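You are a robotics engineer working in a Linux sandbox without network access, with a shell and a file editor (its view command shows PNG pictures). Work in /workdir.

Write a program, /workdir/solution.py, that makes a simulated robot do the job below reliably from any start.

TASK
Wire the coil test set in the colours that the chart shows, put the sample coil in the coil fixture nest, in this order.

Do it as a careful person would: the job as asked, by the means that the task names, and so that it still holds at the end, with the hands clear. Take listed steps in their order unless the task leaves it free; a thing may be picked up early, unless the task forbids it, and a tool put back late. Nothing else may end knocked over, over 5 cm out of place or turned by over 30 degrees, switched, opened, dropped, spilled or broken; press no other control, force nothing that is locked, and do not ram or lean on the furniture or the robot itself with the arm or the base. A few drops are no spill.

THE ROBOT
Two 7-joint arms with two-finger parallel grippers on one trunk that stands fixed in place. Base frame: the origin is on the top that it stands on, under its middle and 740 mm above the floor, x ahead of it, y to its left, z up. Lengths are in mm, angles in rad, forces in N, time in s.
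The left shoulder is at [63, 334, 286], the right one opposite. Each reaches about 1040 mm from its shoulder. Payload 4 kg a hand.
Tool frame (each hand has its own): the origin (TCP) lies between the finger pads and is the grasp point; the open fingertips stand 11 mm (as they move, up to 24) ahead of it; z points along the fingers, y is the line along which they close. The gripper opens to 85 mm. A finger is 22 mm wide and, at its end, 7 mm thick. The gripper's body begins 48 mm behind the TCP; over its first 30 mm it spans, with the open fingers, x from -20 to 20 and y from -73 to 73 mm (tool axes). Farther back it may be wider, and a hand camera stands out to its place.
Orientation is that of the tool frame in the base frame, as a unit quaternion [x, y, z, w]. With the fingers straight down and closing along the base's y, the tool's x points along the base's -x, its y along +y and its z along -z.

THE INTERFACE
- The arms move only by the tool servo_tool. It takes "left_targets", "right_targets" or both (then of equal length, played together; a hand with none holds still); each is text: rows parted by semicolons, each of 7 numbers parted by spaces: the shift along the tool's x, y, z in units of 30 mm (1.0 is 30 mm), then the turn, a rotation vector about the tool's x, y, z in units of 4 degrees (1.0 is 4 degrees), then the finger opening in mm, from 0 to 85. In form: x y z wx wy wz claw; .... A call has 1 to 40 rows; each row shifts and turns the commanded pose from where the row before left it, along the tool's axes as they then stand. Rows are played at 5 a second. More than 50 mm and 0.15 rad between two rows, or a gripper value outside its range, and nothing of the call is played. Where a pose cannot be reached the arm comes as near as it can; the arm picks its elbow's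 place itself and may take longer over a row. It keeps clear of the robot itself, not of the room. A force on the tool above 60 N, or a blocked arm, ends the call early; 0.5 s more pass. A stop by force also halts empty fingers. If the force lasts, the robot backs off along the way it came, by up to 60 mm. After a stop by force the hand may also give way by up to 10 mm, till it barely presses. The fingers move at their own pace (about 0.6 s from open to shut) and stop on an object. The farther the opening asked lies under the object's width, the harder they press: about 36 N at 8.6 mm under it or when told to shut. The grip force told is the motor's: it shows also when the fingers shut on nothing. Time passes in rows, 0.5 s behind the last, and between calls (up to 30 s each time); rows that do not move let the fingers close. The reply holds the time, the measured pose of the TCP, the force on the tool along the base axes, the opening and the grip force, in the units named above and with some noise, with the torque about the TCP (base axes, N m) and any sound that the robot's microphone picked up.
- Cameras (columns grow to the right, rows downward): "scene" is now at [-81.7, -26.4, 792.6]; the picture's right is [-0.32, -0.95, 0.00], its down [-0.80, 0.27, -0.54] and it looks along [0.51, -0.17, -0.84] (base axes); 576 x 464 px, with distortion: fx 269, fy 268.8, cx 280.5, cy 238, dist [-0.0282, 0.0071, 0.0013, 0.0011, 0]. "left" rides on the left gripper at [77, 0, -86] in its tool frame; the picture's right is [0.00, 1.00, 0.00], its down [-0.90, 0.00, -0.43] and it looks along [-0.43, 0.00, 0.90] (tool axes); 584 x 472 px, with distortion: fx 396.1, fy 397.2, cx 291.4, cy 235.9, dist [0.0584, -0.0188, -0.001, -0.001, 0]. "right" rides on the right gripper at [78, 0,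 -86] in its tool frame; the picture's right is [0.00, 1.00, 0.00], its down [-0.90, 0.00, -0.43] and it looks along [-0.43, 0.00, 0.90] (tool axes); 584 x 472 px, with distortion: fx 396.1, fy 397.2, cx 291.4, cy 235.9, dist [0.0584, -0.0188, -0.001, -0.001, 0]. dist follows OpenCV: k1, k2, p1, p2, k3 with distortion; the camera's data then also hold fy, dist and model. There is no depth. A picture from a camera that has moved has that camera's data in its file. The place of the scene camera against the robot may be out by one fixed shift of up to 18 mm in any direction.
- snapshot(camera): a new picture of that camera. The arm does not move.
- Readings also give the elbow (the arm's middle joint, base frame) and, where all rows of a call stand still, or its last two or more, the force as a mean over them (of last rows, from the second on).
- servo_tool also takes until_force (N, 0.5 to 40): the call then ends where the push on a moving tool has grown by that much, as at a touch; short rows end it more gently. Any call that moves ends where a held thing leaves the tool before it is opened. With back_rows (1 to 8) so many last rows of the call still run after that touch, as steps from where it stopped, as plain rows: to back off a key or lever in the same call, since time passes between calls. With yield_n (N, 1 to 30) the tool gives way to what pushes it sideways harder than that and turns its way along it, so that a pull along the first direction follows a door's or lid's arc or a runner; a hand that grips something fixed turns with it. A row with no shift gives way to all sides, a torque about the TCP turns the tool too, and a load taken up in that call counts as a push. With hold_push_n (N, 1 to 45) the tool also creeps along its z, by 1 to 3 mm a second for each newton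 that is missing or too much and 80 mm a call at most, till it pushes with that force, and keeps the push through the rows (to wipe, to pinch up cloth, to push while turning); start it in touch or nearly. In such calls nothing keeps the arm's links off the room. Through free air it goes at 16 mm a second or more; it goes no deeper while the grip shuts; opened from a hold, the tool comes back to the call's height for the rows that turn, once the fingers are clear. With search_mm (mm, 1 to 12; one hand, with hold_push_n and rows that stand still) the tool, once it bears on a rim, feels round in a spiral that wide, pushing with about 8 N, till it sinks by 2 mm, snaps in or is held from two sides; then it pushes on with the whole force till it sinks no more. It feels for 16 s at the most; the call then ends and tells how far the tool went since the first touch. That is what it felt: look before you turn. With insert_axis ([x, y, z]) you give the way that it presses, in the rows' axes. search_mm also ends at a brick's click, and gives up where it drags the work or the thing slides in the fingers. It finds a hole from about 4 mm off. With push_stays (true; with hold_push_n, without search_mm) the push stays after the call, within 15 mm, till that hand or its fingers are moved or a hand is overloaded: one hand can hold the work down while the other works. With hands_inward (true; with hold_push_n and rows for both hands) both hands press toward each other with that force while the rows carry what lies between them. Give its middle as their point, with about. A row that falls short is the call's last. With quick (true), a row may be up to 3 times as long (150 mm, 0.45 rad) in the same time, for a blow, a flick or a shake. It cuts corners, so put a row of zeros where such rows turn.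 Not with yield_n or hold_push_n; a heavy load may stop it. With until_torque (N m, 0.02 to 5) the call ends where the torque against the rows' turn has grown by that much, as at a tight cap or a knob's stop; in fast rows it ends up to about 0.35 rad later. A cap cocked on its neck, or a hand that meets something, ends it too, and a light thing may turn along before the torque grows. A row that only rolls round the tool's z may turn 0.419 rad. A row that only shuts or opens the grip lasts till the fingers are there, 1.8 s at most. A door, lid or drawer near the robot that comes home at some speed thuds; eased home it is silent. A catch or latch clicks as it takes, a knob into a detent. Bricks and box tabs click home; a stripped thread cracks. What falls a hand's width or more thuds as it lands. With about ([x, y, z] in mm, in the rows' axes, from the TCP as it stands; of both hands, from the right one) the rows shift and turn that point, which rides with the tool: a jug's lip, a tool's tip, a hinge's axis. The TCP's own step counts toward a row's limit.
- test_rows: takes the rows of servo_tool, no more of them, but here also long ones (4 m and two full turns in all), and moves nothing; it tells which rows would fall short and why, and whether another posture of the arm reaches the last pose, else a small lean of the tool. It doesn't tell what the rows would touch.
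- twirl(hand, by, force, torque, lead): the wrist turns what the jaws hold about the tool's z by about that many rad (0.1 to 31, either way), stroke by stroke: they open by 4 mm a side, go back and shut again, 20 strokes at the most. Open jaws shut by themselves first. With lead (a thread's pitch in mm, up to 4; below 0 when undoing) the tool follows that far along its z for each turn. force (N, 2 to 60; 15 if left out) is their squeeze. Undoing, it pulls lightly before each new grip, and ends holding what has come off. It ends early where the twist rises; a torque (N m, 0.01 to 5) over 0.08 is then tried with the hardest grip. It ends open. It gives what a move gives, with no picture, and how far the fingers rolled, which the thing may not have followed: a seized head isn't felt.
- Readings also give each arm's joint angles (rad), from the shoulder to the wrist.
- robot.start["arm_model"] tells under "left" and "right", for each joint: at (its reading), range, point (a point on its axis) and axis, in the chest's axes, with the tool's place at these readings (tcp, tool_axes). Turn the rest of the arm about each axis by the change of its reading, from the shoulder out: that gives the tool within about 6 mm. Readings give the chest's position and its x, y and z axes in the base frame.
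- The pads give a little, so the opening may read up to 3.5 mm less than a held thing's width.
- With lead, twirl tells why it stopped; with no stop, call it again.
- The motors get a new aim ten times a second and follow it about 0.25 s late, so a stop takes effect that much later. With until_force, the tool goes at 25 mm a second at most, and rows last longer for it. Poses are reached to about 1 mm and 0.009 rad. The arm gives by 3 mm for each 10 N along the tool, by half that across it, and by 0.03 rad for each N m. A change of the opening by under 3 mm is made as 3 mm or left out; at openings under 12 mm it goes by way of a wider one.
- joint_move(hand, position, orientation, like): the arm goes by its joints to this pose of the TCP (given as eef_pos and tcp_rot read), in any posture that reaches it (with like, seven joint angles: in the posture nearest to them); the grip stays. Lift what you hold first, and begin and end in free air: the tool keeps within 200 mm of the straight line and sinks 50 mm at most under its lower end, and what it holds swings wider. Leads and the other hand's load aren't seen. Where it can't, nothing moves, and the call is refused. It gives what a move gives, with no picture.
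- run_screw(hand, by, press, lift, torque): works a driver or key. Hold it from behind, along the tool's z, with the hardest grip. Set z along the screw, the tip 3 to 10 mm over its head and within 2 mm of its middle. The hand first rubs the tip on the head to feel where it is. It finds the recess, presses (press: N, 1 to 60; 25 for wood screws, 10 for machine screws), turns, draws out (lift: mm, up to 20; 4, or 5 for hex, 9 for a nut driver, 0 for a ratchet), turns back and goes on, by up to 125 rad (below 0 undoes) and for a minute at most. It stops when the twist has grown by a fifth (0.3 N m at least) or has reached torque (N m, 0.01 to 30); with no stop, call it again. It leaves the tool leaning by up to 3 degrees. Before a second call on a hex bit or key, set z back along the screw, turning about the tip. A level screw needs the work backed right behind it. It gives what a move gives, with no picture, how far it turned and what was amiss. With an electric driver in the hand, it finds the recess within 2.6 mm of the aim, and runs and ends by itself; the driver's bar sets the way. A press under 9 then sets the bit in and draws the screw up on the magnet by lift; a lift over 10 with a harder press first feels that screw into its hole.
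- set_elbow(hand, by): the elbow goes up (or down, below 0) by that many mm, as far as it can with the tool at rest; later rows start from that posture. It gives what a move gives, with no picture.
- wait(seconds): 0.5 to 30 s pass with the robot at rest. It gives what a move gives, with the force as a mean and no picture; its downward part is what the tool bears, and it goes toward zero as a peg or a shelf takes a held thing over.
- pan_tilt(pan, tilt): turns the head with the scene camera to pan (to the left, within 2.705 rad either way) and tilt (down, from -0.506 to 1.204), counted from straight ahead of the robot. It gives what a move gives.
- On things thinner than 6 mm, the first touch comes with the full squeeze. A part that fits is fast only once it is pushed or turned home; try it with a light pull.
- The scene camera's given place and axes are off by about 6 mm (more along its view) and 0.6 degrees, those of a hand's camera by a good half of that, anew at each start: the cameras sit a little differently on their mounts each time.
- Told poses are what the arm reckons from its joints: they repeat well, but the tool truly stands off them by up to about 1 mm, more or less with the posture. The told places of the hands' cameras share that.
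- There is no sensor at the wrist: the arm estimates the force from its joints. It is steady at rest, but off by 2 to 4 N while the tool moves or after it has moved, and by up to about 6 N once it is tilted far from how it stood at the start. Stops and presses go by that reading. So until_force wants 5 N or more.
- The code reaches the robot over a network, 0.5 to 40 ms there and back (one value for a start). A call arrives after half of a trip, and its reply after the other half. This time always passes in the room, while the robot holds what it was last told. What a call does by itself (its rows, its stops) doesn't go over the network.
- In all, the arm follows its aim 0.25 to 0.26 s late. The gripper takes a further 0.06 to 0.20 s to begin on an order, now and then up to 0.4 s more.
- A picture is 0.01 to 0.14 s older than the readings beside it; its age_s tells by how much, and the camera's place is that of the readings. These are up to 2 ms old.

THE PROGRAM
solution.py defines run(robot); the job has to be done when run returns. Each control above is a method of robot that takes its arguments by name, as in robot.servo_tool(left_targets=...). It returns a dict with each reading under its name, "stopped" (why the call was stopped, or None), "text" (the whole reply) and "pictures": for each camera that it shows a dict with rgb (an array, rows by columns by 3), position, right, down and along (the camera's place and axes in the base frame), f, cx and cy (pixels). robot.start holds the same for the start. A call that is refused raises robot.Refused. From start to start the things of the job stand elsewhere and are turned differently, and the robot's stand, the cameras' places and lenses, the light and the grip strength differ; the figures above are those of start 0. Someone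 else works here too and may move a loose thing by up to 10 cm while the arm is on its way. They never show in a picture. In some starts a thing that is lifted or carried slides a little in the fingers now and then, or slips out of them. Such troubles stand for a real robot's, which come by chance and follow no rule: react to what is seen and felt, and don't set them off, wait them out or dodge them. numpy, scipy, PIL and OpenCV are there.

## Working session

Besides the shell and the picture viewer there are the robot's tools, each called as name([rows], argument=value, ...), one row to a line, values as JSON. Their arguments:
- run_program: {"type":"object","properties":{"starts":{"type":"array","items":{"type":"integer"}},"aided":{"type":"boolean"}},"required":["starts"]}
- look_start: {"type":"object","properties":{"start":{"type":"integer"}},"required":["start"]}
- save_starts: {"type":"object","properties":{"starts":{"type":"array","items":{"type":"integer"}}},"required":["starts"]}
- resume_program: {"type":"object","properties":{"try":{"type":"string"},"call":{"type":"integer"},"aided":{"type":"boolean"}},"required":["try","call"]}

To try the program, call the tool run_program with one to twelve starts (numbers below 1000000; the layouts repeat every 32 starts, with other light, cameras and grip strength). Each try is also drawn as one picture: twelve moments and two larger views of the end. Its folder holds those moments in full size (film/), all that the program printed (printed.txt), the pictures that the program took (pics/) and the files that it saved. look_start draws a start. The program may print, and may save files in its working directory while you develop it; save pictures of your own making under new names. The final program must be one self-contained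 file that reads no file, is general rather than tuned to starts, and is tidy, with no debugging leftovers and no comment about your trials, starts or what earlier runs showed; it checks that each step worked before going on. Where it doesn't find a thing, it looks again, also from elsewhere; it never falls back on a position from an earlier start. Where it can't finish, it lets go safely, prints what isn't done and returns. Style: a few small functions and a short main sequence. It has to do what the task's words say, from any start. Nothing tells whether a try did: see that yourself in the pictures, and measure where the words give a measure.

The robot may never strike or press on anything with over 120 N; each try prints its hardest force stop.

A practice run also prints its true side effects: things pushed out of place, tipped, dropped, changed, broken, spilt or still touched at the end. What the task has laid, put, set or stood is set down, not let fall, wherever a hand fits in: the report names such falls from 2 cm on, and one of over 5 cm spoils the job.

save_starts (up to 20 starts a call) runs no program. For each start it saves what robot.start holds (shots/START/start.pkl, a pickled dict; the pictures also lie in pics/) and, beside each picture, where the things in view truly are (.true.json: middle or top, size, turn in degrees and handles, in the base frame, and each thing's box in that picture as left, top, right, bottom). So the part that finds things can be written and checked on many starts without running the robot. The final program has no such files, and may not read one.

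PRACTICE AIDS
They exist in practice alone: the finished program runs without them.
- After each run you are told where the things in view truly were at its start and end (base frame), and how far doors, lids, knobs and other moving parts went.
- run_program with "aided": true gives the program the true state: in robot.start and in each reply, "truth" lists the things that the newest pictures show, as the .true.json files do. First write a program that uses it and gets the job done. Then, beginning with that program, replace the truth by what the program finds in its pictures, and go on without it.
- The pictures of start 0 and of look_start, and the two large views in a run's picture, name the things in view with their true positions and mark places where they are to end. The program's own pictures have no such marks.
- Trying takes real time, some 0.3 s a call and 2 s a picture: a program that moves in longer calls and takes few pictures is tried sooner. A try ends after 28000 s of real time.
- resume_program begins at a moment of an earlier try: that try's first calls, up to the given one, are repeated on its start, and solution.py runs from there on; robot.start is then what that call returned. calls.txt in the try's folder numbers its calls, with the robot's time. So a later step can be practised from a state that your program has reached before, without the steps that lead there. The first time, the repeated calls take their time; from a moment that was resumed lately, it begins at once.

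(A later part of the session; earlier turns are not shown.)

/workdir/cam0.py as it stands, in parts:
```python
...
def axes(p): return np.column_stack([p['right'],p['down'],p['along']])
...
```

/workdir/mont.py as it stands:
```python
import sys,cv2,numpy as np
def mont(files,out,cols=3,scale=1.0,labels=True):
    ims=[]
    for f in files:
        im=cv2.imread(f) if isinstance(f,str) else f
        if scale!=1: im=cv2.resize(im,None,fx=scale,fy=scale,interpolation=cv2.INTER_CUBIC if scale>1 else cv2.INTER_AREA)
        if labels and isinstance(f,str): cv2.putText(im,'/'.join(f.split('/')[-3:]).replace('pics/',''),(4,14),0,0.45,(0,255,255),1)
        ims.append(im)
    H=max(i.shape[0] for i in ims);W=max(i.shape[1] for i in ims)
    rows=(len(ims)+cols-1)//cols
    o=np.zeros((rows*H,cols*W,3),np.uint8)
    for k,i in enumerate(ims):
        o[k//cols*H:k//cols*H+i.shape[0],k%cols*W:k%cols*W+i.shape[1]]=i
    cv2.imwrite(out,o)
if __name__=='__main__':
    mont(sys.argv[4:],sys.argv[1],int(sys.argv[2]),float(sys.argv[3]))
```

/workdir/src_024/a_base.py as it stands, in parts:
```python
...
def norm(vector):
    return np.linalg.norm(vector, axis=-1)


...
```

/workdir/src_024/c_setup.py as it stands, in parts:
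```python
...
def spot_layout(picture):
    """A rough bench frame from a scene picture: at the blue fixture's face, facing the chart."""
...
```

save_starts(starts=[500,501,502,503,504,505,506,507,508,509,510,511,512,513,514,515,516,517,518,519])

```text
shots/500: start.pkl, pics/000_scene.true.json, pics/000_right.true.json, pics/000_left.true.json
shots/501: start.pkl, pics/000_scene.true.json, pics/000_right.true.json, pics/000_left.true.json
shots/502: start.pkl, pics/000_scene.true.json, pics/000_right.true.json, pics/000_left.true.json
shots/503: start.pkl, pics/000_scene.true.json, pics/000_right.true.json, pics/000_left.true.json
shots/504: start.pkl, pics/000_scene.true.json, pics/000_right.true.json, pics/000_left.true.json
shots/505: start.pkl, pics/000_scene.true.json, pics/000_right.true.json, pics/000_left.true.json
shots/506: start.pkl, pics/000_scene.true.json, pics/000_right.true.json, pics/000_left.true.json
shots/507: start.pkl, pics/000_scene.true.json, pics/000_right.true.json, pics/000_left.true.json
shots/508: start.pkl, pics/000_scene.true.json, pics/000_right.true.json, pics/000_left.true.json
shots/509: start.pkl, pics/000_scene.true.json, pics/000_right.true.json, pics/000_left.true.json
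shots/510: start.pkl, pics/000_scene.true.json, pics/000_right.true.json, pics/000_left.true.json
shots/511: start.pkl, pics/000_scene.true.json, pics/000_right.true.json, pics/000_left.true.json
shots/512: start.pkl, pics/000_scene.true.json, pics/000_right.true.json, pics/000_left.true.json
shots/513: start.pkl, pics/000_scene.true.json, pics/000_right.true.json, pics/000_left.true.json
shots/514: start.pkl, pics/000_scene.true.json, pics/000_right.true.json, pics/000_left.true.json
shots/515: start.pkl, pics/000_scene.true.json, pics/000_right.true.json, pics/000_left.true.json
shots/516: start.pkl, pics/000_scene.true.json, pics/000_right.true.json, pics/000_left.true.json
shots/517: start.pkl, pics/000_scene.true.json, pics/000_right.true.json, pics/000_left.true.json
shots/518: start.pkl, pics/000_scene.true.json, pics/000_right.true.json, pics/000_left.true.json
shots/519: start.pkl, pics/000_scene.true.json, pics/000_right.true.json, pics/000_left.true.json
```

save_starts(starts=[520,521,522,523,524,525,526,527,528,529,530,531,532,533,534,535,536,537,538,539])

```text
shots/520: start.pkl, pics/000_scene.true.json, pics/000_right.true.json, pics/000_left.true.json
shots/521: start.pkl, pics/000_scene.true.json, pics/000_right.true.json, pics/000_left.true.json
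shots/522: start.pkl, pics/000_scene.true.json, pics/000_right.true.json, pics/000_left.true.json
shots/523: start.pkl, pics/000_scene.true.json, pics/000_right.true.json, pics/000_left.true.json
shots/524: start.pkl, pics/000_scene.true.json, pics/000_right.true.json, pics/000_left.true.json
shots/525: start.pkl, pics/000_scene.true.json, pics/000_right.true.json, pics/000_left.true.json
shots/526: start.pkl, pics/000_scene.true.json, pics/000_right.true.json, pics/000_left.true.json
shots/527: start.pkl, pics/000_scene.true.json, pics/000_right.true.json, pics/000_left.true.json
shots/528: start.pkl, pics/000_scene.true.json, pics/000_right.true.json, pics/000_left.true.json
shots/529: start.pkl, pics/000_scene.true.json, pics/000_right.true.json, pics/000_left.true.json
shots/530: start.pkl, pics/000_scene.true.json, pics/000_right.true.json, pics/000_left.true.json
shots/531: start.pkl, pics/000_scene.true.json, pics/000_right.true.json, pics/000_left.true.json
shots/532: start.pkl, pics/000_scene.true.json, pics/000_right.true.json, pics/000_left.true.json
shots/533: start.pkl, pics/000_scene.true.json, pics/000_right.true.json, pics/000_left.true.json
shots/534: start.pkl, pics/000_scene.true.json, pics/000_right.true.json, pics/000_left.true.json
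shots/535: start.pkl, pics/000_scene.true.json, pics/000_right.true.json, pics/000_left.true.json
shots/536: start.pkl, pics/000_scene.true.json, pics/000_right.true.json, pics/000_left.true.json
shots/537: start.pkl, pics/000_scene.true.json, pics/000_right.true.json, pics/000_left.true.json
shots/538: start.pkl, pics/000_scene.true.json, pics/000_right.true.json, pics/000_left.true.json
shots/539: start.pkl, pics/000_scene.true.json, pics/000_right.true.json, pics/000_left.true.json
```

save_starts(starts=[540,541,542,543,544,545,546,547,548,549,550,551,552,553,554,555,556,557,558,559])

```text
shots/540: start.pkl, pics/000_scene.true.json, pics/000_right.true.json, pics/000_left.true.json
shots/541: start.pkl, pics/000_scene.true.json, pics/000_right.true.json, pics/000_left.true.json
shots/542: start.pkl, pics/000_scene.true.json, pics/000_right.true.json, pics/000_left.true.json
shots/543: start.pkl, pics/000_scene.true.json, pics/000_right.true.json, pics/000_left.true.json
shots/544: start.pkl, pics/000_scene.true.json, pics/000_right.true.json, pics/000_left.true.json
shots/545: start.pkl, pics/000_scene.true.json, pics/000_right.true.json, pics/000_left.true.json
shots/546: start.pkl, pics/000_scene.true.json, pics/000_right.true.json, pics/000_left.true.json
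shots/547: start.pkl, pics/000_scene.true.json, pics/000_right.true.json, pics/000_left.true.json
shots/548: start.pkl, pics/000_scene.true.json, pics/000_right.true.json, pics/000_left.true.json
shots/549: start.pkl, pics/000_scene.true.json, pics/000_right.true.json, pics/000_left.true.json
shots/550: start.pkl, pics/000_scene.true.json, pics/000_right.true.json, pics/000_left.true.json
shots/551: start.pkl, pics/000_scene.true.json, pics/000_right.true.json, pics/000_left.true.json
shots/552: start.pkl, pics/000_scene.true.json, pics/000_right.true.json, pics/000_left.true.json
shots/553: start.pkl, pics/000_scene.true.json, pics/000_right.true.json, pics/000_left.true.json
shots/554: start.pkl, pics/000_scene.true.json, pics/000_right.true.json, pics/000_left.true.json
shots/555: start.pkl, pics/000_scene.true.json, pics/000_right.true.json, pics/000_left.true.json
shots/556: start.pkl, pics/000_scene.true.json, pics/000_right.true.json, pics/000_left.true.json
shots/557: start.pkl, pics/000_scene.true.json, pics/000_right.true.json, pics/000_left.true.json
shots/558: start.pkl, pics/000_scene.true.json, pics/000_right.true.json, pics/000_left.true.json
shots/559: start.pkl, pics/000_scene.true.json, pics/000_right.true.json, pics/000_left.true.json
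```

save_starts(starts=[560,561,562,563,564,565,566,567,568,569,570,571,572,573,574,575,576,577,578,579])

```text
shots/560: start.pkl, pics/000_scene.true.json, pics/000_right.true.json, pics/000_left.true.json
shots/561: start.pkl, pics/000_scene.true.json, pics/000_right.true.json, pics/000_left.true.json
shots/562: start.pkl, pics/000_scene.true.json, pics/000_right.true.json, pics/000_left.true.json
shots/563: start.pkl, pics/000_scene.true.json, pics/000_right.true.json, pics/000_left.true.json
shots/564: start.pkl, pics/000_scene.true.json, pics/000_right.true.json, pics/000_left.true.json
shots/565: start.pkl, pics/000_scene.true.json, pics/000_right.true.json, pics/000_left.true.json
shots/566: start.pkl, pics/000_scene.true.json, pics/000_right.true.json, pics/000_left.true.json
shots/567: start.pkl, pics/000_scene.true.json, pics/000_right.true.json, pics/000_left.true.json
shots/568: start.pkl, pics/000_scene.true.json, pics/000_right.true.json, pics/000_left.true.json
shots/569: start.pkl, pics/000_scene.true.json, pics/000_right.true.json, pics/000_left.true.json
shots/570: start.pkl, pics/000_scene.true.json, pics/000_right.true.json, pics/000_left.true.json
shots/571: start.pkl, pics/000_scene.true.json, pics/000_right.true.json, pics/000_left.true.json
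shots/572: start.pkl, pics/000_scene.true.json, pics/000_right.true.json, pics/000_left.true.json
shots/573: start.pkl, pics/000_scene.true.json, pics/000_right.true.json, pics/000_left.true.json
shots/574: start.pkl, pics/000_scene.true.json, pics/000_right.true.json, pics/000_left.true.json
shots/575: start.pkl, pics/000_scene.true.json, pics/000_right.true.json, pics/000_left.true.json
shots/576: start.pkl, pics/000_scene.true.json, pics/000_right.true.json, pics/000_left.true.json
shots/577: start.pkl, pics/000_scene.true.json, pics/000_right.true.json, pics/000_left.true.json
shots/578: start.pkl, pics/000_scene.true.json, pics/000_right.true.json, pics/000_left.true.json
shots/579: start.pkl, pics/000_scene.true.json, pics/000_right.true.json, pics/000_left.true.json
```

```bash
cd /workdir && cat > t10.py <<'EOF'
from dv import *
rows=[]
for d in sorted(glob.glob('shots/*'),key=lambda d:int(d[6:])):
    S=pickle.load(open(d+'/start.pkl','rb'))
    f=spot_layout(S['pictures']['scene'])
    side='right' if f is None or f.axes[0,0]>0 else 'left'
    im=S['pictures'][side]['rgb']; m=np.median(im[:300].reshape(-1,3),axis=0)
    g=np.float32(im[...,1]); noise=np.median(np.abs(g-cv2.GaussianBlur(g,(0,0),1.5)))/m[1]*100
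    sharp=np.percentile(np.abs(cv2.Laplacian(cv2.GaussianBlur(g,(0,0),0.7),cv2.CV_32F)),99.5)/np.percentile(np.abs(cv2.Sobel(cv2.GaussianBlur(g,(0,0),2),cv2.CV_32F,0,1)),99.5)
    sm=np.median(S['pictures']['scene']['rgb'].reshape(-1,3),axis=0)
    rows.append((int(d[6:]),m[0]/m[1],m[2]/m[1],m[1],noise,sharp,sm[0]/sm[1],sm[1],im,S['pictures']['scene']['rgb'],f))
    if f is None or min(norm(f.at[:2]-p) for p in ((530,-100),(470,100),(530,-150),(470,150)))>45: print('layout?',d,f and f.at)
ims=[]
for k,name in enumerate(['R/G','B/G','G','noise','sharp','sceneRG','sceneG'],1):
    o=sorted(rows,key=lambda r:r[k]); print(name,[(r[0],round(float(r[k]),2)) for r in o[:4]],round(float(o[len(o)//2][k]),2),[(r[0],round(float(r[k]),2)) for r in o[-4:]])
    if k<=5:
        for r in (o[0],o[-1]):
            im=cv2.resize(r[8][...,::-1],(380,306),interpolation=cv2.INTER_AREA); cv2.putText(im,'%d %s'%(r[0],name),(5,20),0,0.6,(255,255,255),2); ims.append(im)
cv2.imwrite('v/a.png',np.vstack([np.hstack(ims[0::2]),np.hstack(ims[1::2])]))
print(len(rows))
EOF
python3 t10.py
```

```text
layout? shots/31 [ 582. -159.    0.]
layout? shots/511 [ 600. -145.    0.]
layout? shots/543 [ 576. -135.    0.]
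layout? shots/575 [ 586. -157.    0.]
R/G [(542, 0.41), (509, 0.45), (544, 0.46), (573, 0.46)] 0.6 [(534, 0.99), (30, 0.99), (530, 1.01), (21, 1.03)]
B/G [(2, 0.69), (501, 0.69), (550, 0.7), (538, 0.7)] 0.79 [(516, 1.01), (557, 1.02), (553, 1.03), (13, 1.04)]
G [(564, 59.0), (544, 61.0), (525, 64.0), (543, 64.0)] 78.0 [(545, 100.0), (566, 100.0), (546, 105.0), (569, 108.0)]
noise [(566, 0.5), (546, 0.58), (7, 0.6), (507, 0.61)] 1.15 [(570, 2.21), (13, 2.21), (29, 2.41), (543, 2.49)]
sharp [(557, 0.17), (573, 0.21), (553, 0.21), (9, 0.23)] 0.35 [(29, 0.5), (544, 0.51), (513, 0.53), (509, 0.53)]
sceneRG [(568, 0.75), (4, 0.88), (519, 0.89), (527, 0.9)] 0.99 [(579, 1.08), (11, 1.09), (563, 1.11), (2, 1.15)]
sceneG [(535, 46.0), (12, 67.0), (577, 68.0), (560, 73.0)] 86.0 [(527, 106.0), (554, 107.0), (520, 108.0), (503, 113.0)]
112
```

View /workdir/v/a.png

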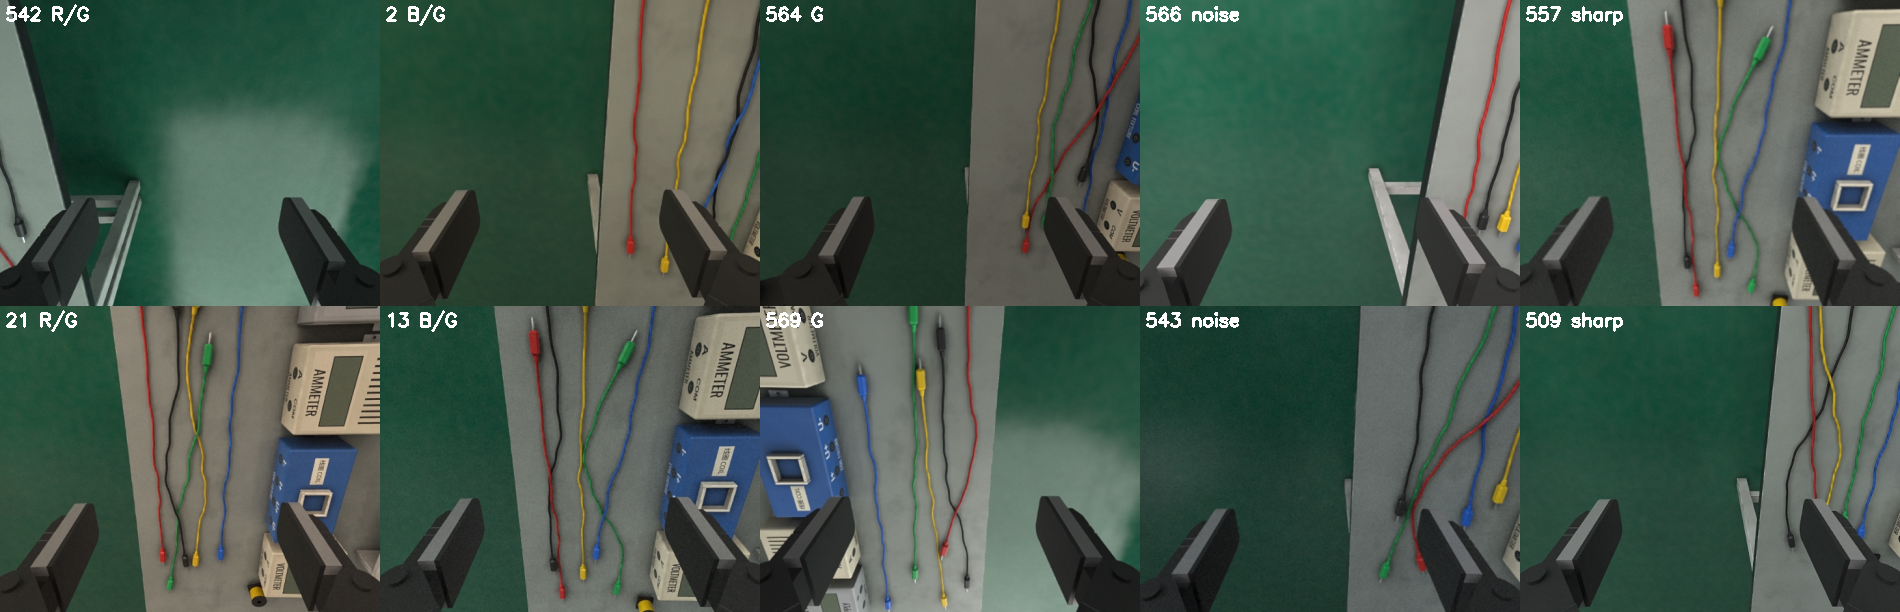

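```bash
cd /workdir && python3 - <<'EOF'
import pickle,re
def show(run,a,b):
    L=pickle.load(open('runs/024_start%s/log.pkl'%run,'rb')); print('==',run)
    for s in L['said']:
        v=int(s.split()[0][1:])
        if a<=v<=b and not re.match(r'v\d+ (threaded|survey|gaps)',s):
            s=re.sub(r'\s+',' ',s.replace('array','')); s=re.sub(r'stopped in row \d+ \(\w+ hand\): ','',s); print(s[:185])
show(130,14,24); show(130,68,92); show(130,103,112); show(141,12,17); show(141,52,66)
EOF
```

```text
== 130
v16 costs {'red': [1.4, 0.9], 'yel': [1.2, 0.0], 'gre': [3.0, 3.0], 'blu': [1.2, 0.0], 'bla': [2.6, 1.3]} ['blu', 'gre', 'bla', 'yel', 'red']
v16 job 9 blue[ 171. -104.5 6.5] h345 r0 s1.77 0.00 
v18 grasp blue[ 172.6 -106. 6.5] h346 r0 s1.95 cost 0.0 z27.2 open26 zaxis[ 17 -4 -98] held[ 3.6 -0. 21.7] [t91 #48 w85.1 F[1, 0, 0] ]
v18 hang [-180.9 -130. 0. ] [-180. -193.5 601.1]
v18 carried True [t167 #57 w12.9 F[-1, 1, -1] ]
v18 search [ -0.5 -11.9 -0.7] None [t179 #58 w12.9 F[-2, -4, -1] ]
v18 search [-0.7 -9.2 -0.9] [0.1, 2.4, -0.1] [t190 #60 w12.9 F[-3, -5, 0] ]
v18 laid down [ 78.8 -102.4 7.5] [t201 #63 w12.9 F[1, 0, 0] ]
v23 costs {'red': [1.4, 0.9], 'yel': [0.2, 0.0], 'gre': [3.0, 3.0], 'blu': [1.8, 0.8], 'bla': [1.3, 1.4]} ['gre', 'blu', 'bla', 'yel', 'red']
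v23 job 8 green[-264.5 -22.5 6.5] h180 r0 s1.95 3.00 
== 130
v68 costs {'red': [1.4, 0.9], 'bla': [1.4, 1.3]} ['bla', 'red']
v68 job 0 black[277.5 -72. 6.5] h14 r0 s1.59 1.25 
v70 grasp black[277.2 -73.7 6.5] h18 r0 s1.81 cost 1.3 z27.2 open26 zaxis[ 17 5 -98] held[ 3.6 0. 21.7] [t921 #293 w85.1 F[-1, 0, 1] ]
v70 hang [ 49.4 -160. 0. ] [ -56.1 -181.2 606.9]
v70 carried True [t994 #300 w12.9 F[0, 2, -1] ]
v70 search [-0.4 -5.5 -0.7] [0.2, 10.2, 0.2] [t998 #301 w12.9 F[1, 0, -1] it sank and bears again, or is held fr ]
v70 press True 3 [-349.4 -24.5 47.1] [ 0.2 -15.9 -1.9] [t1001 #304 w12.9 F[0, -14, -2] ]
v73 costs {'bla': [2.0]} ['bla']
v73 job 4 black[ -1. -155. 6.5] h20 r0 s1.40 2.00 
v75 grasp black[ -1.4 -154.2 15.3] h19 r4 s1.71 cost inf [t1029 #319 w85.1 F[0, 0, 0] ]
v78 costs {'bla': [3.8]} ['bla']
v78 job 0 black[-360.6 -16. 32.2] h90 r0 s0.00 3.50 RESTART black
v78 unplug black[-360.6 -16. 32.2] h90 r0 s0.00 cost 2.6 z49.6 open26 zaxis[-31 0 -95] held[-8. 0. 18.3] [t1046 #327 w85.1 F[-1, -1, 1] ]
v78 unplugged [t1065 #334 w13.2 F[0, 3, 1] heard: pop]
v78 laid down [-360.3 -61.1 11.8] [t1067 #335 w13.2 F[-1, 2, 1] the force on the tool changed by as muc ]
v81 costs {'red': [3.0, 0.9], 'bla': [3.0, 3.0]} ['bla', 'red']
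v81 job 0 black[-360. -58. 6.5] h59 r0 s1.14 3.00 
v83 grasp black[-362.6 -60.2 12.1] h77 r-6 s1.35 cost 5.2 z30.6 open17 zaxis[-53 12 -84] held[-4. -0. 21.2] [t1097 #349 w85.1 F[-2, 1, 0] ]
v83 hang [ 49.4 -160. 0. ] [ -84.9 -172.8 607.5]
v83 carried True [t1185 #358 w14.0 F[0, 3, 0] ]
v83 search [-0. -7.7 1.5] [0.8, 9.0, 1.6] [t1189 #359 w14.0 F[0, 2, -1] it sank and bears again, or is held fr ]
v83 press False 4 [-346.2 -23.1 56.4] [ 3.8 -33.4 -0.4] [t1194 #364 w0.0 F[4, 1, 6] the force on the tool passed its limit ]
v90 again 0 3.00
v90 press True 3 [-355.3 -43.2 50.4] [ 2.6 -16. 2.1] [t1253 #392 w13.2 F[2, -16, 2] ]
== 130
v105 costs {'red': [0.5]} ['red']
v105 job 2 red[ 32.5 -176. 6.5] h-5 r0 s1.70 0.54 
v107 grasp red[ 32. -175.7 10.2] h353 r-2 s1.98 cost 0.4 z30.7 open26 zaxis[ 0 0 -100] held[ 4. 0. 20.5] [t1478 #470 w85.1 F[1, -1, 2] ]
v107 carried True [t1508 #478 w13.2 F[0, -1, 0] ]
v107 search [-0.2 -9.7 2.1] [0.0, 5.4, 0.7] [t1511 #479 w13.2 F[0, 0, 1] it sank and bears again, or is held fr ]
v107 press True 4 [-196.6 -26.3 53.4] [ 0.9 -17.3 1.6] [t1516 #483 w12.9 F[1, -18, 2] ]
== 141
v14 costs {'red': [1.0, 0.9], 'yel': [0.4, 0.2], 'gre': [0.1, 0.1], 'blu': [0.6, 0.1], 'bla': [1.8, 2.6]} ['blu', 'gre', 'yel', 'bla', 'red']
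v14 job 9 blue[ 183. -121.5 6.5] h175 r0 s1.57 0.15 
v16 grasp blue[ 182.9 -121.6 6.5] h-4 r0 s1.96 cost 0.0 z27.2 open26 zaxis[ 17 -2 -98] held[ 3.6 0. 21.7] [t79 #44 w85.0 F[-3, -3, 0] ]
v16 hang [-192.8 -170. 0. ] [-154.6 -192.5 606.9]
v16 carried True [t154 #53 w12.9 F[0, 0, -1] ]
v16 search [ 0.2 -12. -0.2] None [t166 #54 w12.9 F[0, -4, -4] ]
v16 search [ -0.1 -12.5 -0.4] None [t180 #56 w12.9 F[0, -2, -4] ]
v16 laid down [202.2 -99.2 7.5] [t187 #59 w12.9 F[0, 0, -1] ]
== 141
v54 costs {'bla': [0.3]} ['bla']
v54 job 4 black[ 63. -248.5 6.5] h320 r0 s1.15 0.25 
v56 grasp black[ 72.9 -248.3 6.6] h341 r17 s1.18 cost inf [t947 #289 w85.0 F[0, 2, -2] ]
v59 costs {'bla': [2.7]} ['bla']
v59 job 4 black[ 64.5 -246.5 6.5] h330 r0 s1.34 2.69 
v61 grasp black[ 63.3 -248. 9.9] h314 r11 s1.37 cost 0.9 z31.2 open34 zaxis[ 8 -16 -98] held[ 3.3 -0. 22.2] [t976 #302 w85.0 F[0, -1, 1] ]
v61 draw clear 4
v61 laid down [ 105.3 -158. 14.4] [t994 #310 w12.9 F[-4, 1, 0] the force on the tool changed by as muc ]
v64 costs {'bla': [5.2]} ['bla']
v64 job 0 black[-372.8 -16. 30.6] h90 r0 s0.00 3.50 RESTART black
v64 unplug black[-372.8 -16. 30.6] h90 r0 s0.00 cost 2.6 z47.9 open26 zaxis[-31 0 -95] held[-8. 0. 18.3] [t1012 #320 w85.0 F[0, 0, -1] ]
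v64 unplugged [t1026 #326 w12.9 F[3, -1, 0] heard: pop]
v64 laid down [-372.2 -60.9 9.2] [t1028 #327 w12.9 F[0, -1, 0] the force on the tool changed by as muc ]
```

```bash
cd /workdir && python3 - <<'EOF'
import pickle,re,glob
for run,ks in (('130',(58,60)),('141',(54,56))):
    L=pickle.load(open('runs/024_start%s/log.pkl'%run,'rb'))
    for k in ks:
        name,kw,r=L['calls'][k-1]; print(run,k,kw.get('insert_axis'),kw.get('search_mm')); print('   ',re.sub(r'\s+',' ',r['text'])[:900] if k==ks[0] else r['right_force'])
    print(L['calls'][ks[0]-2][2]['right_force'],L['calls'][ks[0]-2][2]['right_joint angles'])
print()
for f in sorted(glob.glob('runs/02[24]_*/log.pkl')):
    L=pickle.load(open(f,'rb'))
    print(f[5:-8],[re.sub(r'\s+',' ',s)[:60] for s in L['said'] if ' search ' in s and 'sank' not in s and 'snap' not in s])
EOF
```

```text
130 58 [0.9848077530122081, -6.123233995736766e-17, 0.17364817766693033] 6
    clock: 179.5 left_eef_pos: [319.4, 330.2, 440.2] left_tcp_rot: [-0.382, 0.919, 0.038, 0.092] left_force: [0.7, 0.7, 1.0] left_mean force: [0.64, 0.79, 0.94] left_wrist_torque: [-0.06, 0.17, -0.06] left_gripper_width: 85.1 left_grip_force: 0.1 left_joint angles: [0.225, -0.216, 0.023, 1.637, 0.173, 1.609, 2.168] left_elbow: [-27.0, 355.1, 697.2] right_eef_pos: [744.6, -135.0, 52.2] right_tcp_rot: [0.707, 0.702, 0.059, -0.063] right_force: [-1.9, -4.5, -1.0] right_mean force: [-1.67, -4.19, -0.88] right_wrist_torque: [0.26, -0.01, 0.15] right_gripper_width: 12.9 right_grip_force: 40.0 right_joint angles: [3.074, -1.391, 1.918, 0.621, 1.031, 1.44, 1.065] right_elbow: [472.9, -344.0, 366.9] right hand out of reach, approached as far as the arm can: row 6, 7, 8, 9, 10 (row 6: joint 1 at its end (1 is at the shoulder); short by 0.0 mm and 0.0 rad) right joints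 allow a turn about the tool's z o
130 60 [0.9840945844377692, -0.008786678266402429, 0.17742785340892034] 11
    [-2.7, -4.6, -0.5]
[-0.7, 0.7, -0.9] [3.035, -1.384, 1.915, 0.66, 1.028, 1.428, 1.068]
141 54 [0.9848077530122081, -6.123233995736766e-17, 0.17364817766693036] 6
    clock: 166.7 left_eef_pos: [319.7, 329.7, 440.1] left_tcp_rot: [-0.382, 0.919, 0.038, 0.092] left_force: [0.1, -0.9, 0.8] left_mean force: [0.01, -1.02, 0.78] left_wrist_torque: [0.07, 0.2, -0.1] left_gripper_width: 85.0 left_grip_force: 0.1 left_joint angles: [0.401, -0.223, 0.148, 1.641, 0.204, 1.618, 2.119] left_elbow: [-23.1, 371.0, 696.1] right_eef_pos: [745.4, -135.1, 51.1] right_tcp_rot: [0.704, 0.705, 0.06, -0.063] right_force: [-0.1, -3.9, -3.7] right_mean force: [-0.09, -3.81, -3.52] right_wrist_torque: [0.2, 0.08, -0.17] right_gripper_width: 12.9 right_grip_force: 36.2 right_joint angles: [3.081, -1.382, 1.972, 0.613, 0.977, 1.428, 1.093] right_elbow: [471.9, -341.0, 371.2] right hand out of reach, approached as far as the arm can: row 4, 5, 6, 7, 8, 9, 10 (row 4: joint 1 at its end (1 is at the shoulder); short by 0.0 mm and 0.0 rad) right joints allow a turn about the tool's
141 56 [0.9843577304845834, 0.0026358656668556044, 0.17616160378307863] 11
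    [0.5, -2.1, -4.5]
[-0.5, -0.5, -1.3] [3.063, -1.365, 2.028, 0.625, 0.918, 1.412, 1.117]

022_start100 []
022_start106 []
022_start111 []
022_start112 []
022_start116 []
022_start118 []
022_start119 []
022_start122 []
022_start123 []
022_start124 ['v16 search [-0.7 -0.4 -1.7] [0.1, 5.0, 0.2] [t179 #54 w12.9 ', 'v41 search [-0.4 -9.3 1.7] [0.2, 2.7, 0.5] [t658 #202 w12.9 ']
022_start126 []
022_start98 ['v19 search [ -0.6 -11.8 -0.9] None [t179 #60 w12.7 F[1, -4, ', 'v19 search [ -0.6 -12. -0.4] None [t193 #62 w12.7 F[0, -4, 2']
024_start128 []
024_start129 ['v79 search [-1.7 -5. -0.5] [0.9, -2.1, -0.1] [t1146 #357 w12']
024_start130 ['v18 search [ -0.5 -11.9 -0.7] None [t179 #58 w12.9 F[-2, -4,', 'v18 search [-0.7 -9.2 -0.9] [0.1, 2.4, -0.1] [t190 #60 w12.9']
024_start131 ['v61 search [ 6.5 -17. 0.4] [6.5, 0.0, -0.9] [t1034 #331 w12.', 'v61 search [ 6.6 -16.8 -0.4] [5.9, 0.0, -1.4] [t1053 #333 w1']
024_start133 []
024_start135 []
024_start136 ['v71 search [-0.4 -5.2 -0. ] [-1.0, 8.3, -0.1] [t1063 #348 w0']
024_start137 []
024_start138 ['v63 search [-6.9 -5.6 -4.3] [-7.0, 10.0, -4.1] [t884 #281 w1']
024_start140 []
024_start141 ['v16 search [ 0.2 -12. -0.2] None [t166 #54 w12.9 F[0, -4, -4', 'v16 search [ -0.1 -12.5 -0.4] None [t180 #56 w12.9 F[0, -2, ', 'v46 search [-0.6 -7.5 0. ] [-0.8, 3.2, -0.6] [t787 #238 w12.']
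024_start153 []
```

```bash
cd /workdir && wc -l src/*.py && ls runs | tail -30
```

```text
  265 src/a_base.py
  242 src/b_hand.py
  120 src/c_setup.py
  255 src/d_sight.py
  254 src/e_survey.py
  194 src/f_plan.py
  335 src/g_wire.py
  132 src/h_coil.py
   28 src/z_main.py
 1825 total
022_start100
022_start106
022_start111
022_start112
022_start116
022_start118
022_start119
022_start122
022_start123
022_start124
022_start126
022_start98
023_start0
023_start1
023_start2
023_start3
023_start4
023_start5
024_start128
024_start129
024_start130
024_start131
024_start133
024_start135
024_start136
024_start137
024_start138
024_start140
024_start141
024_start153
```

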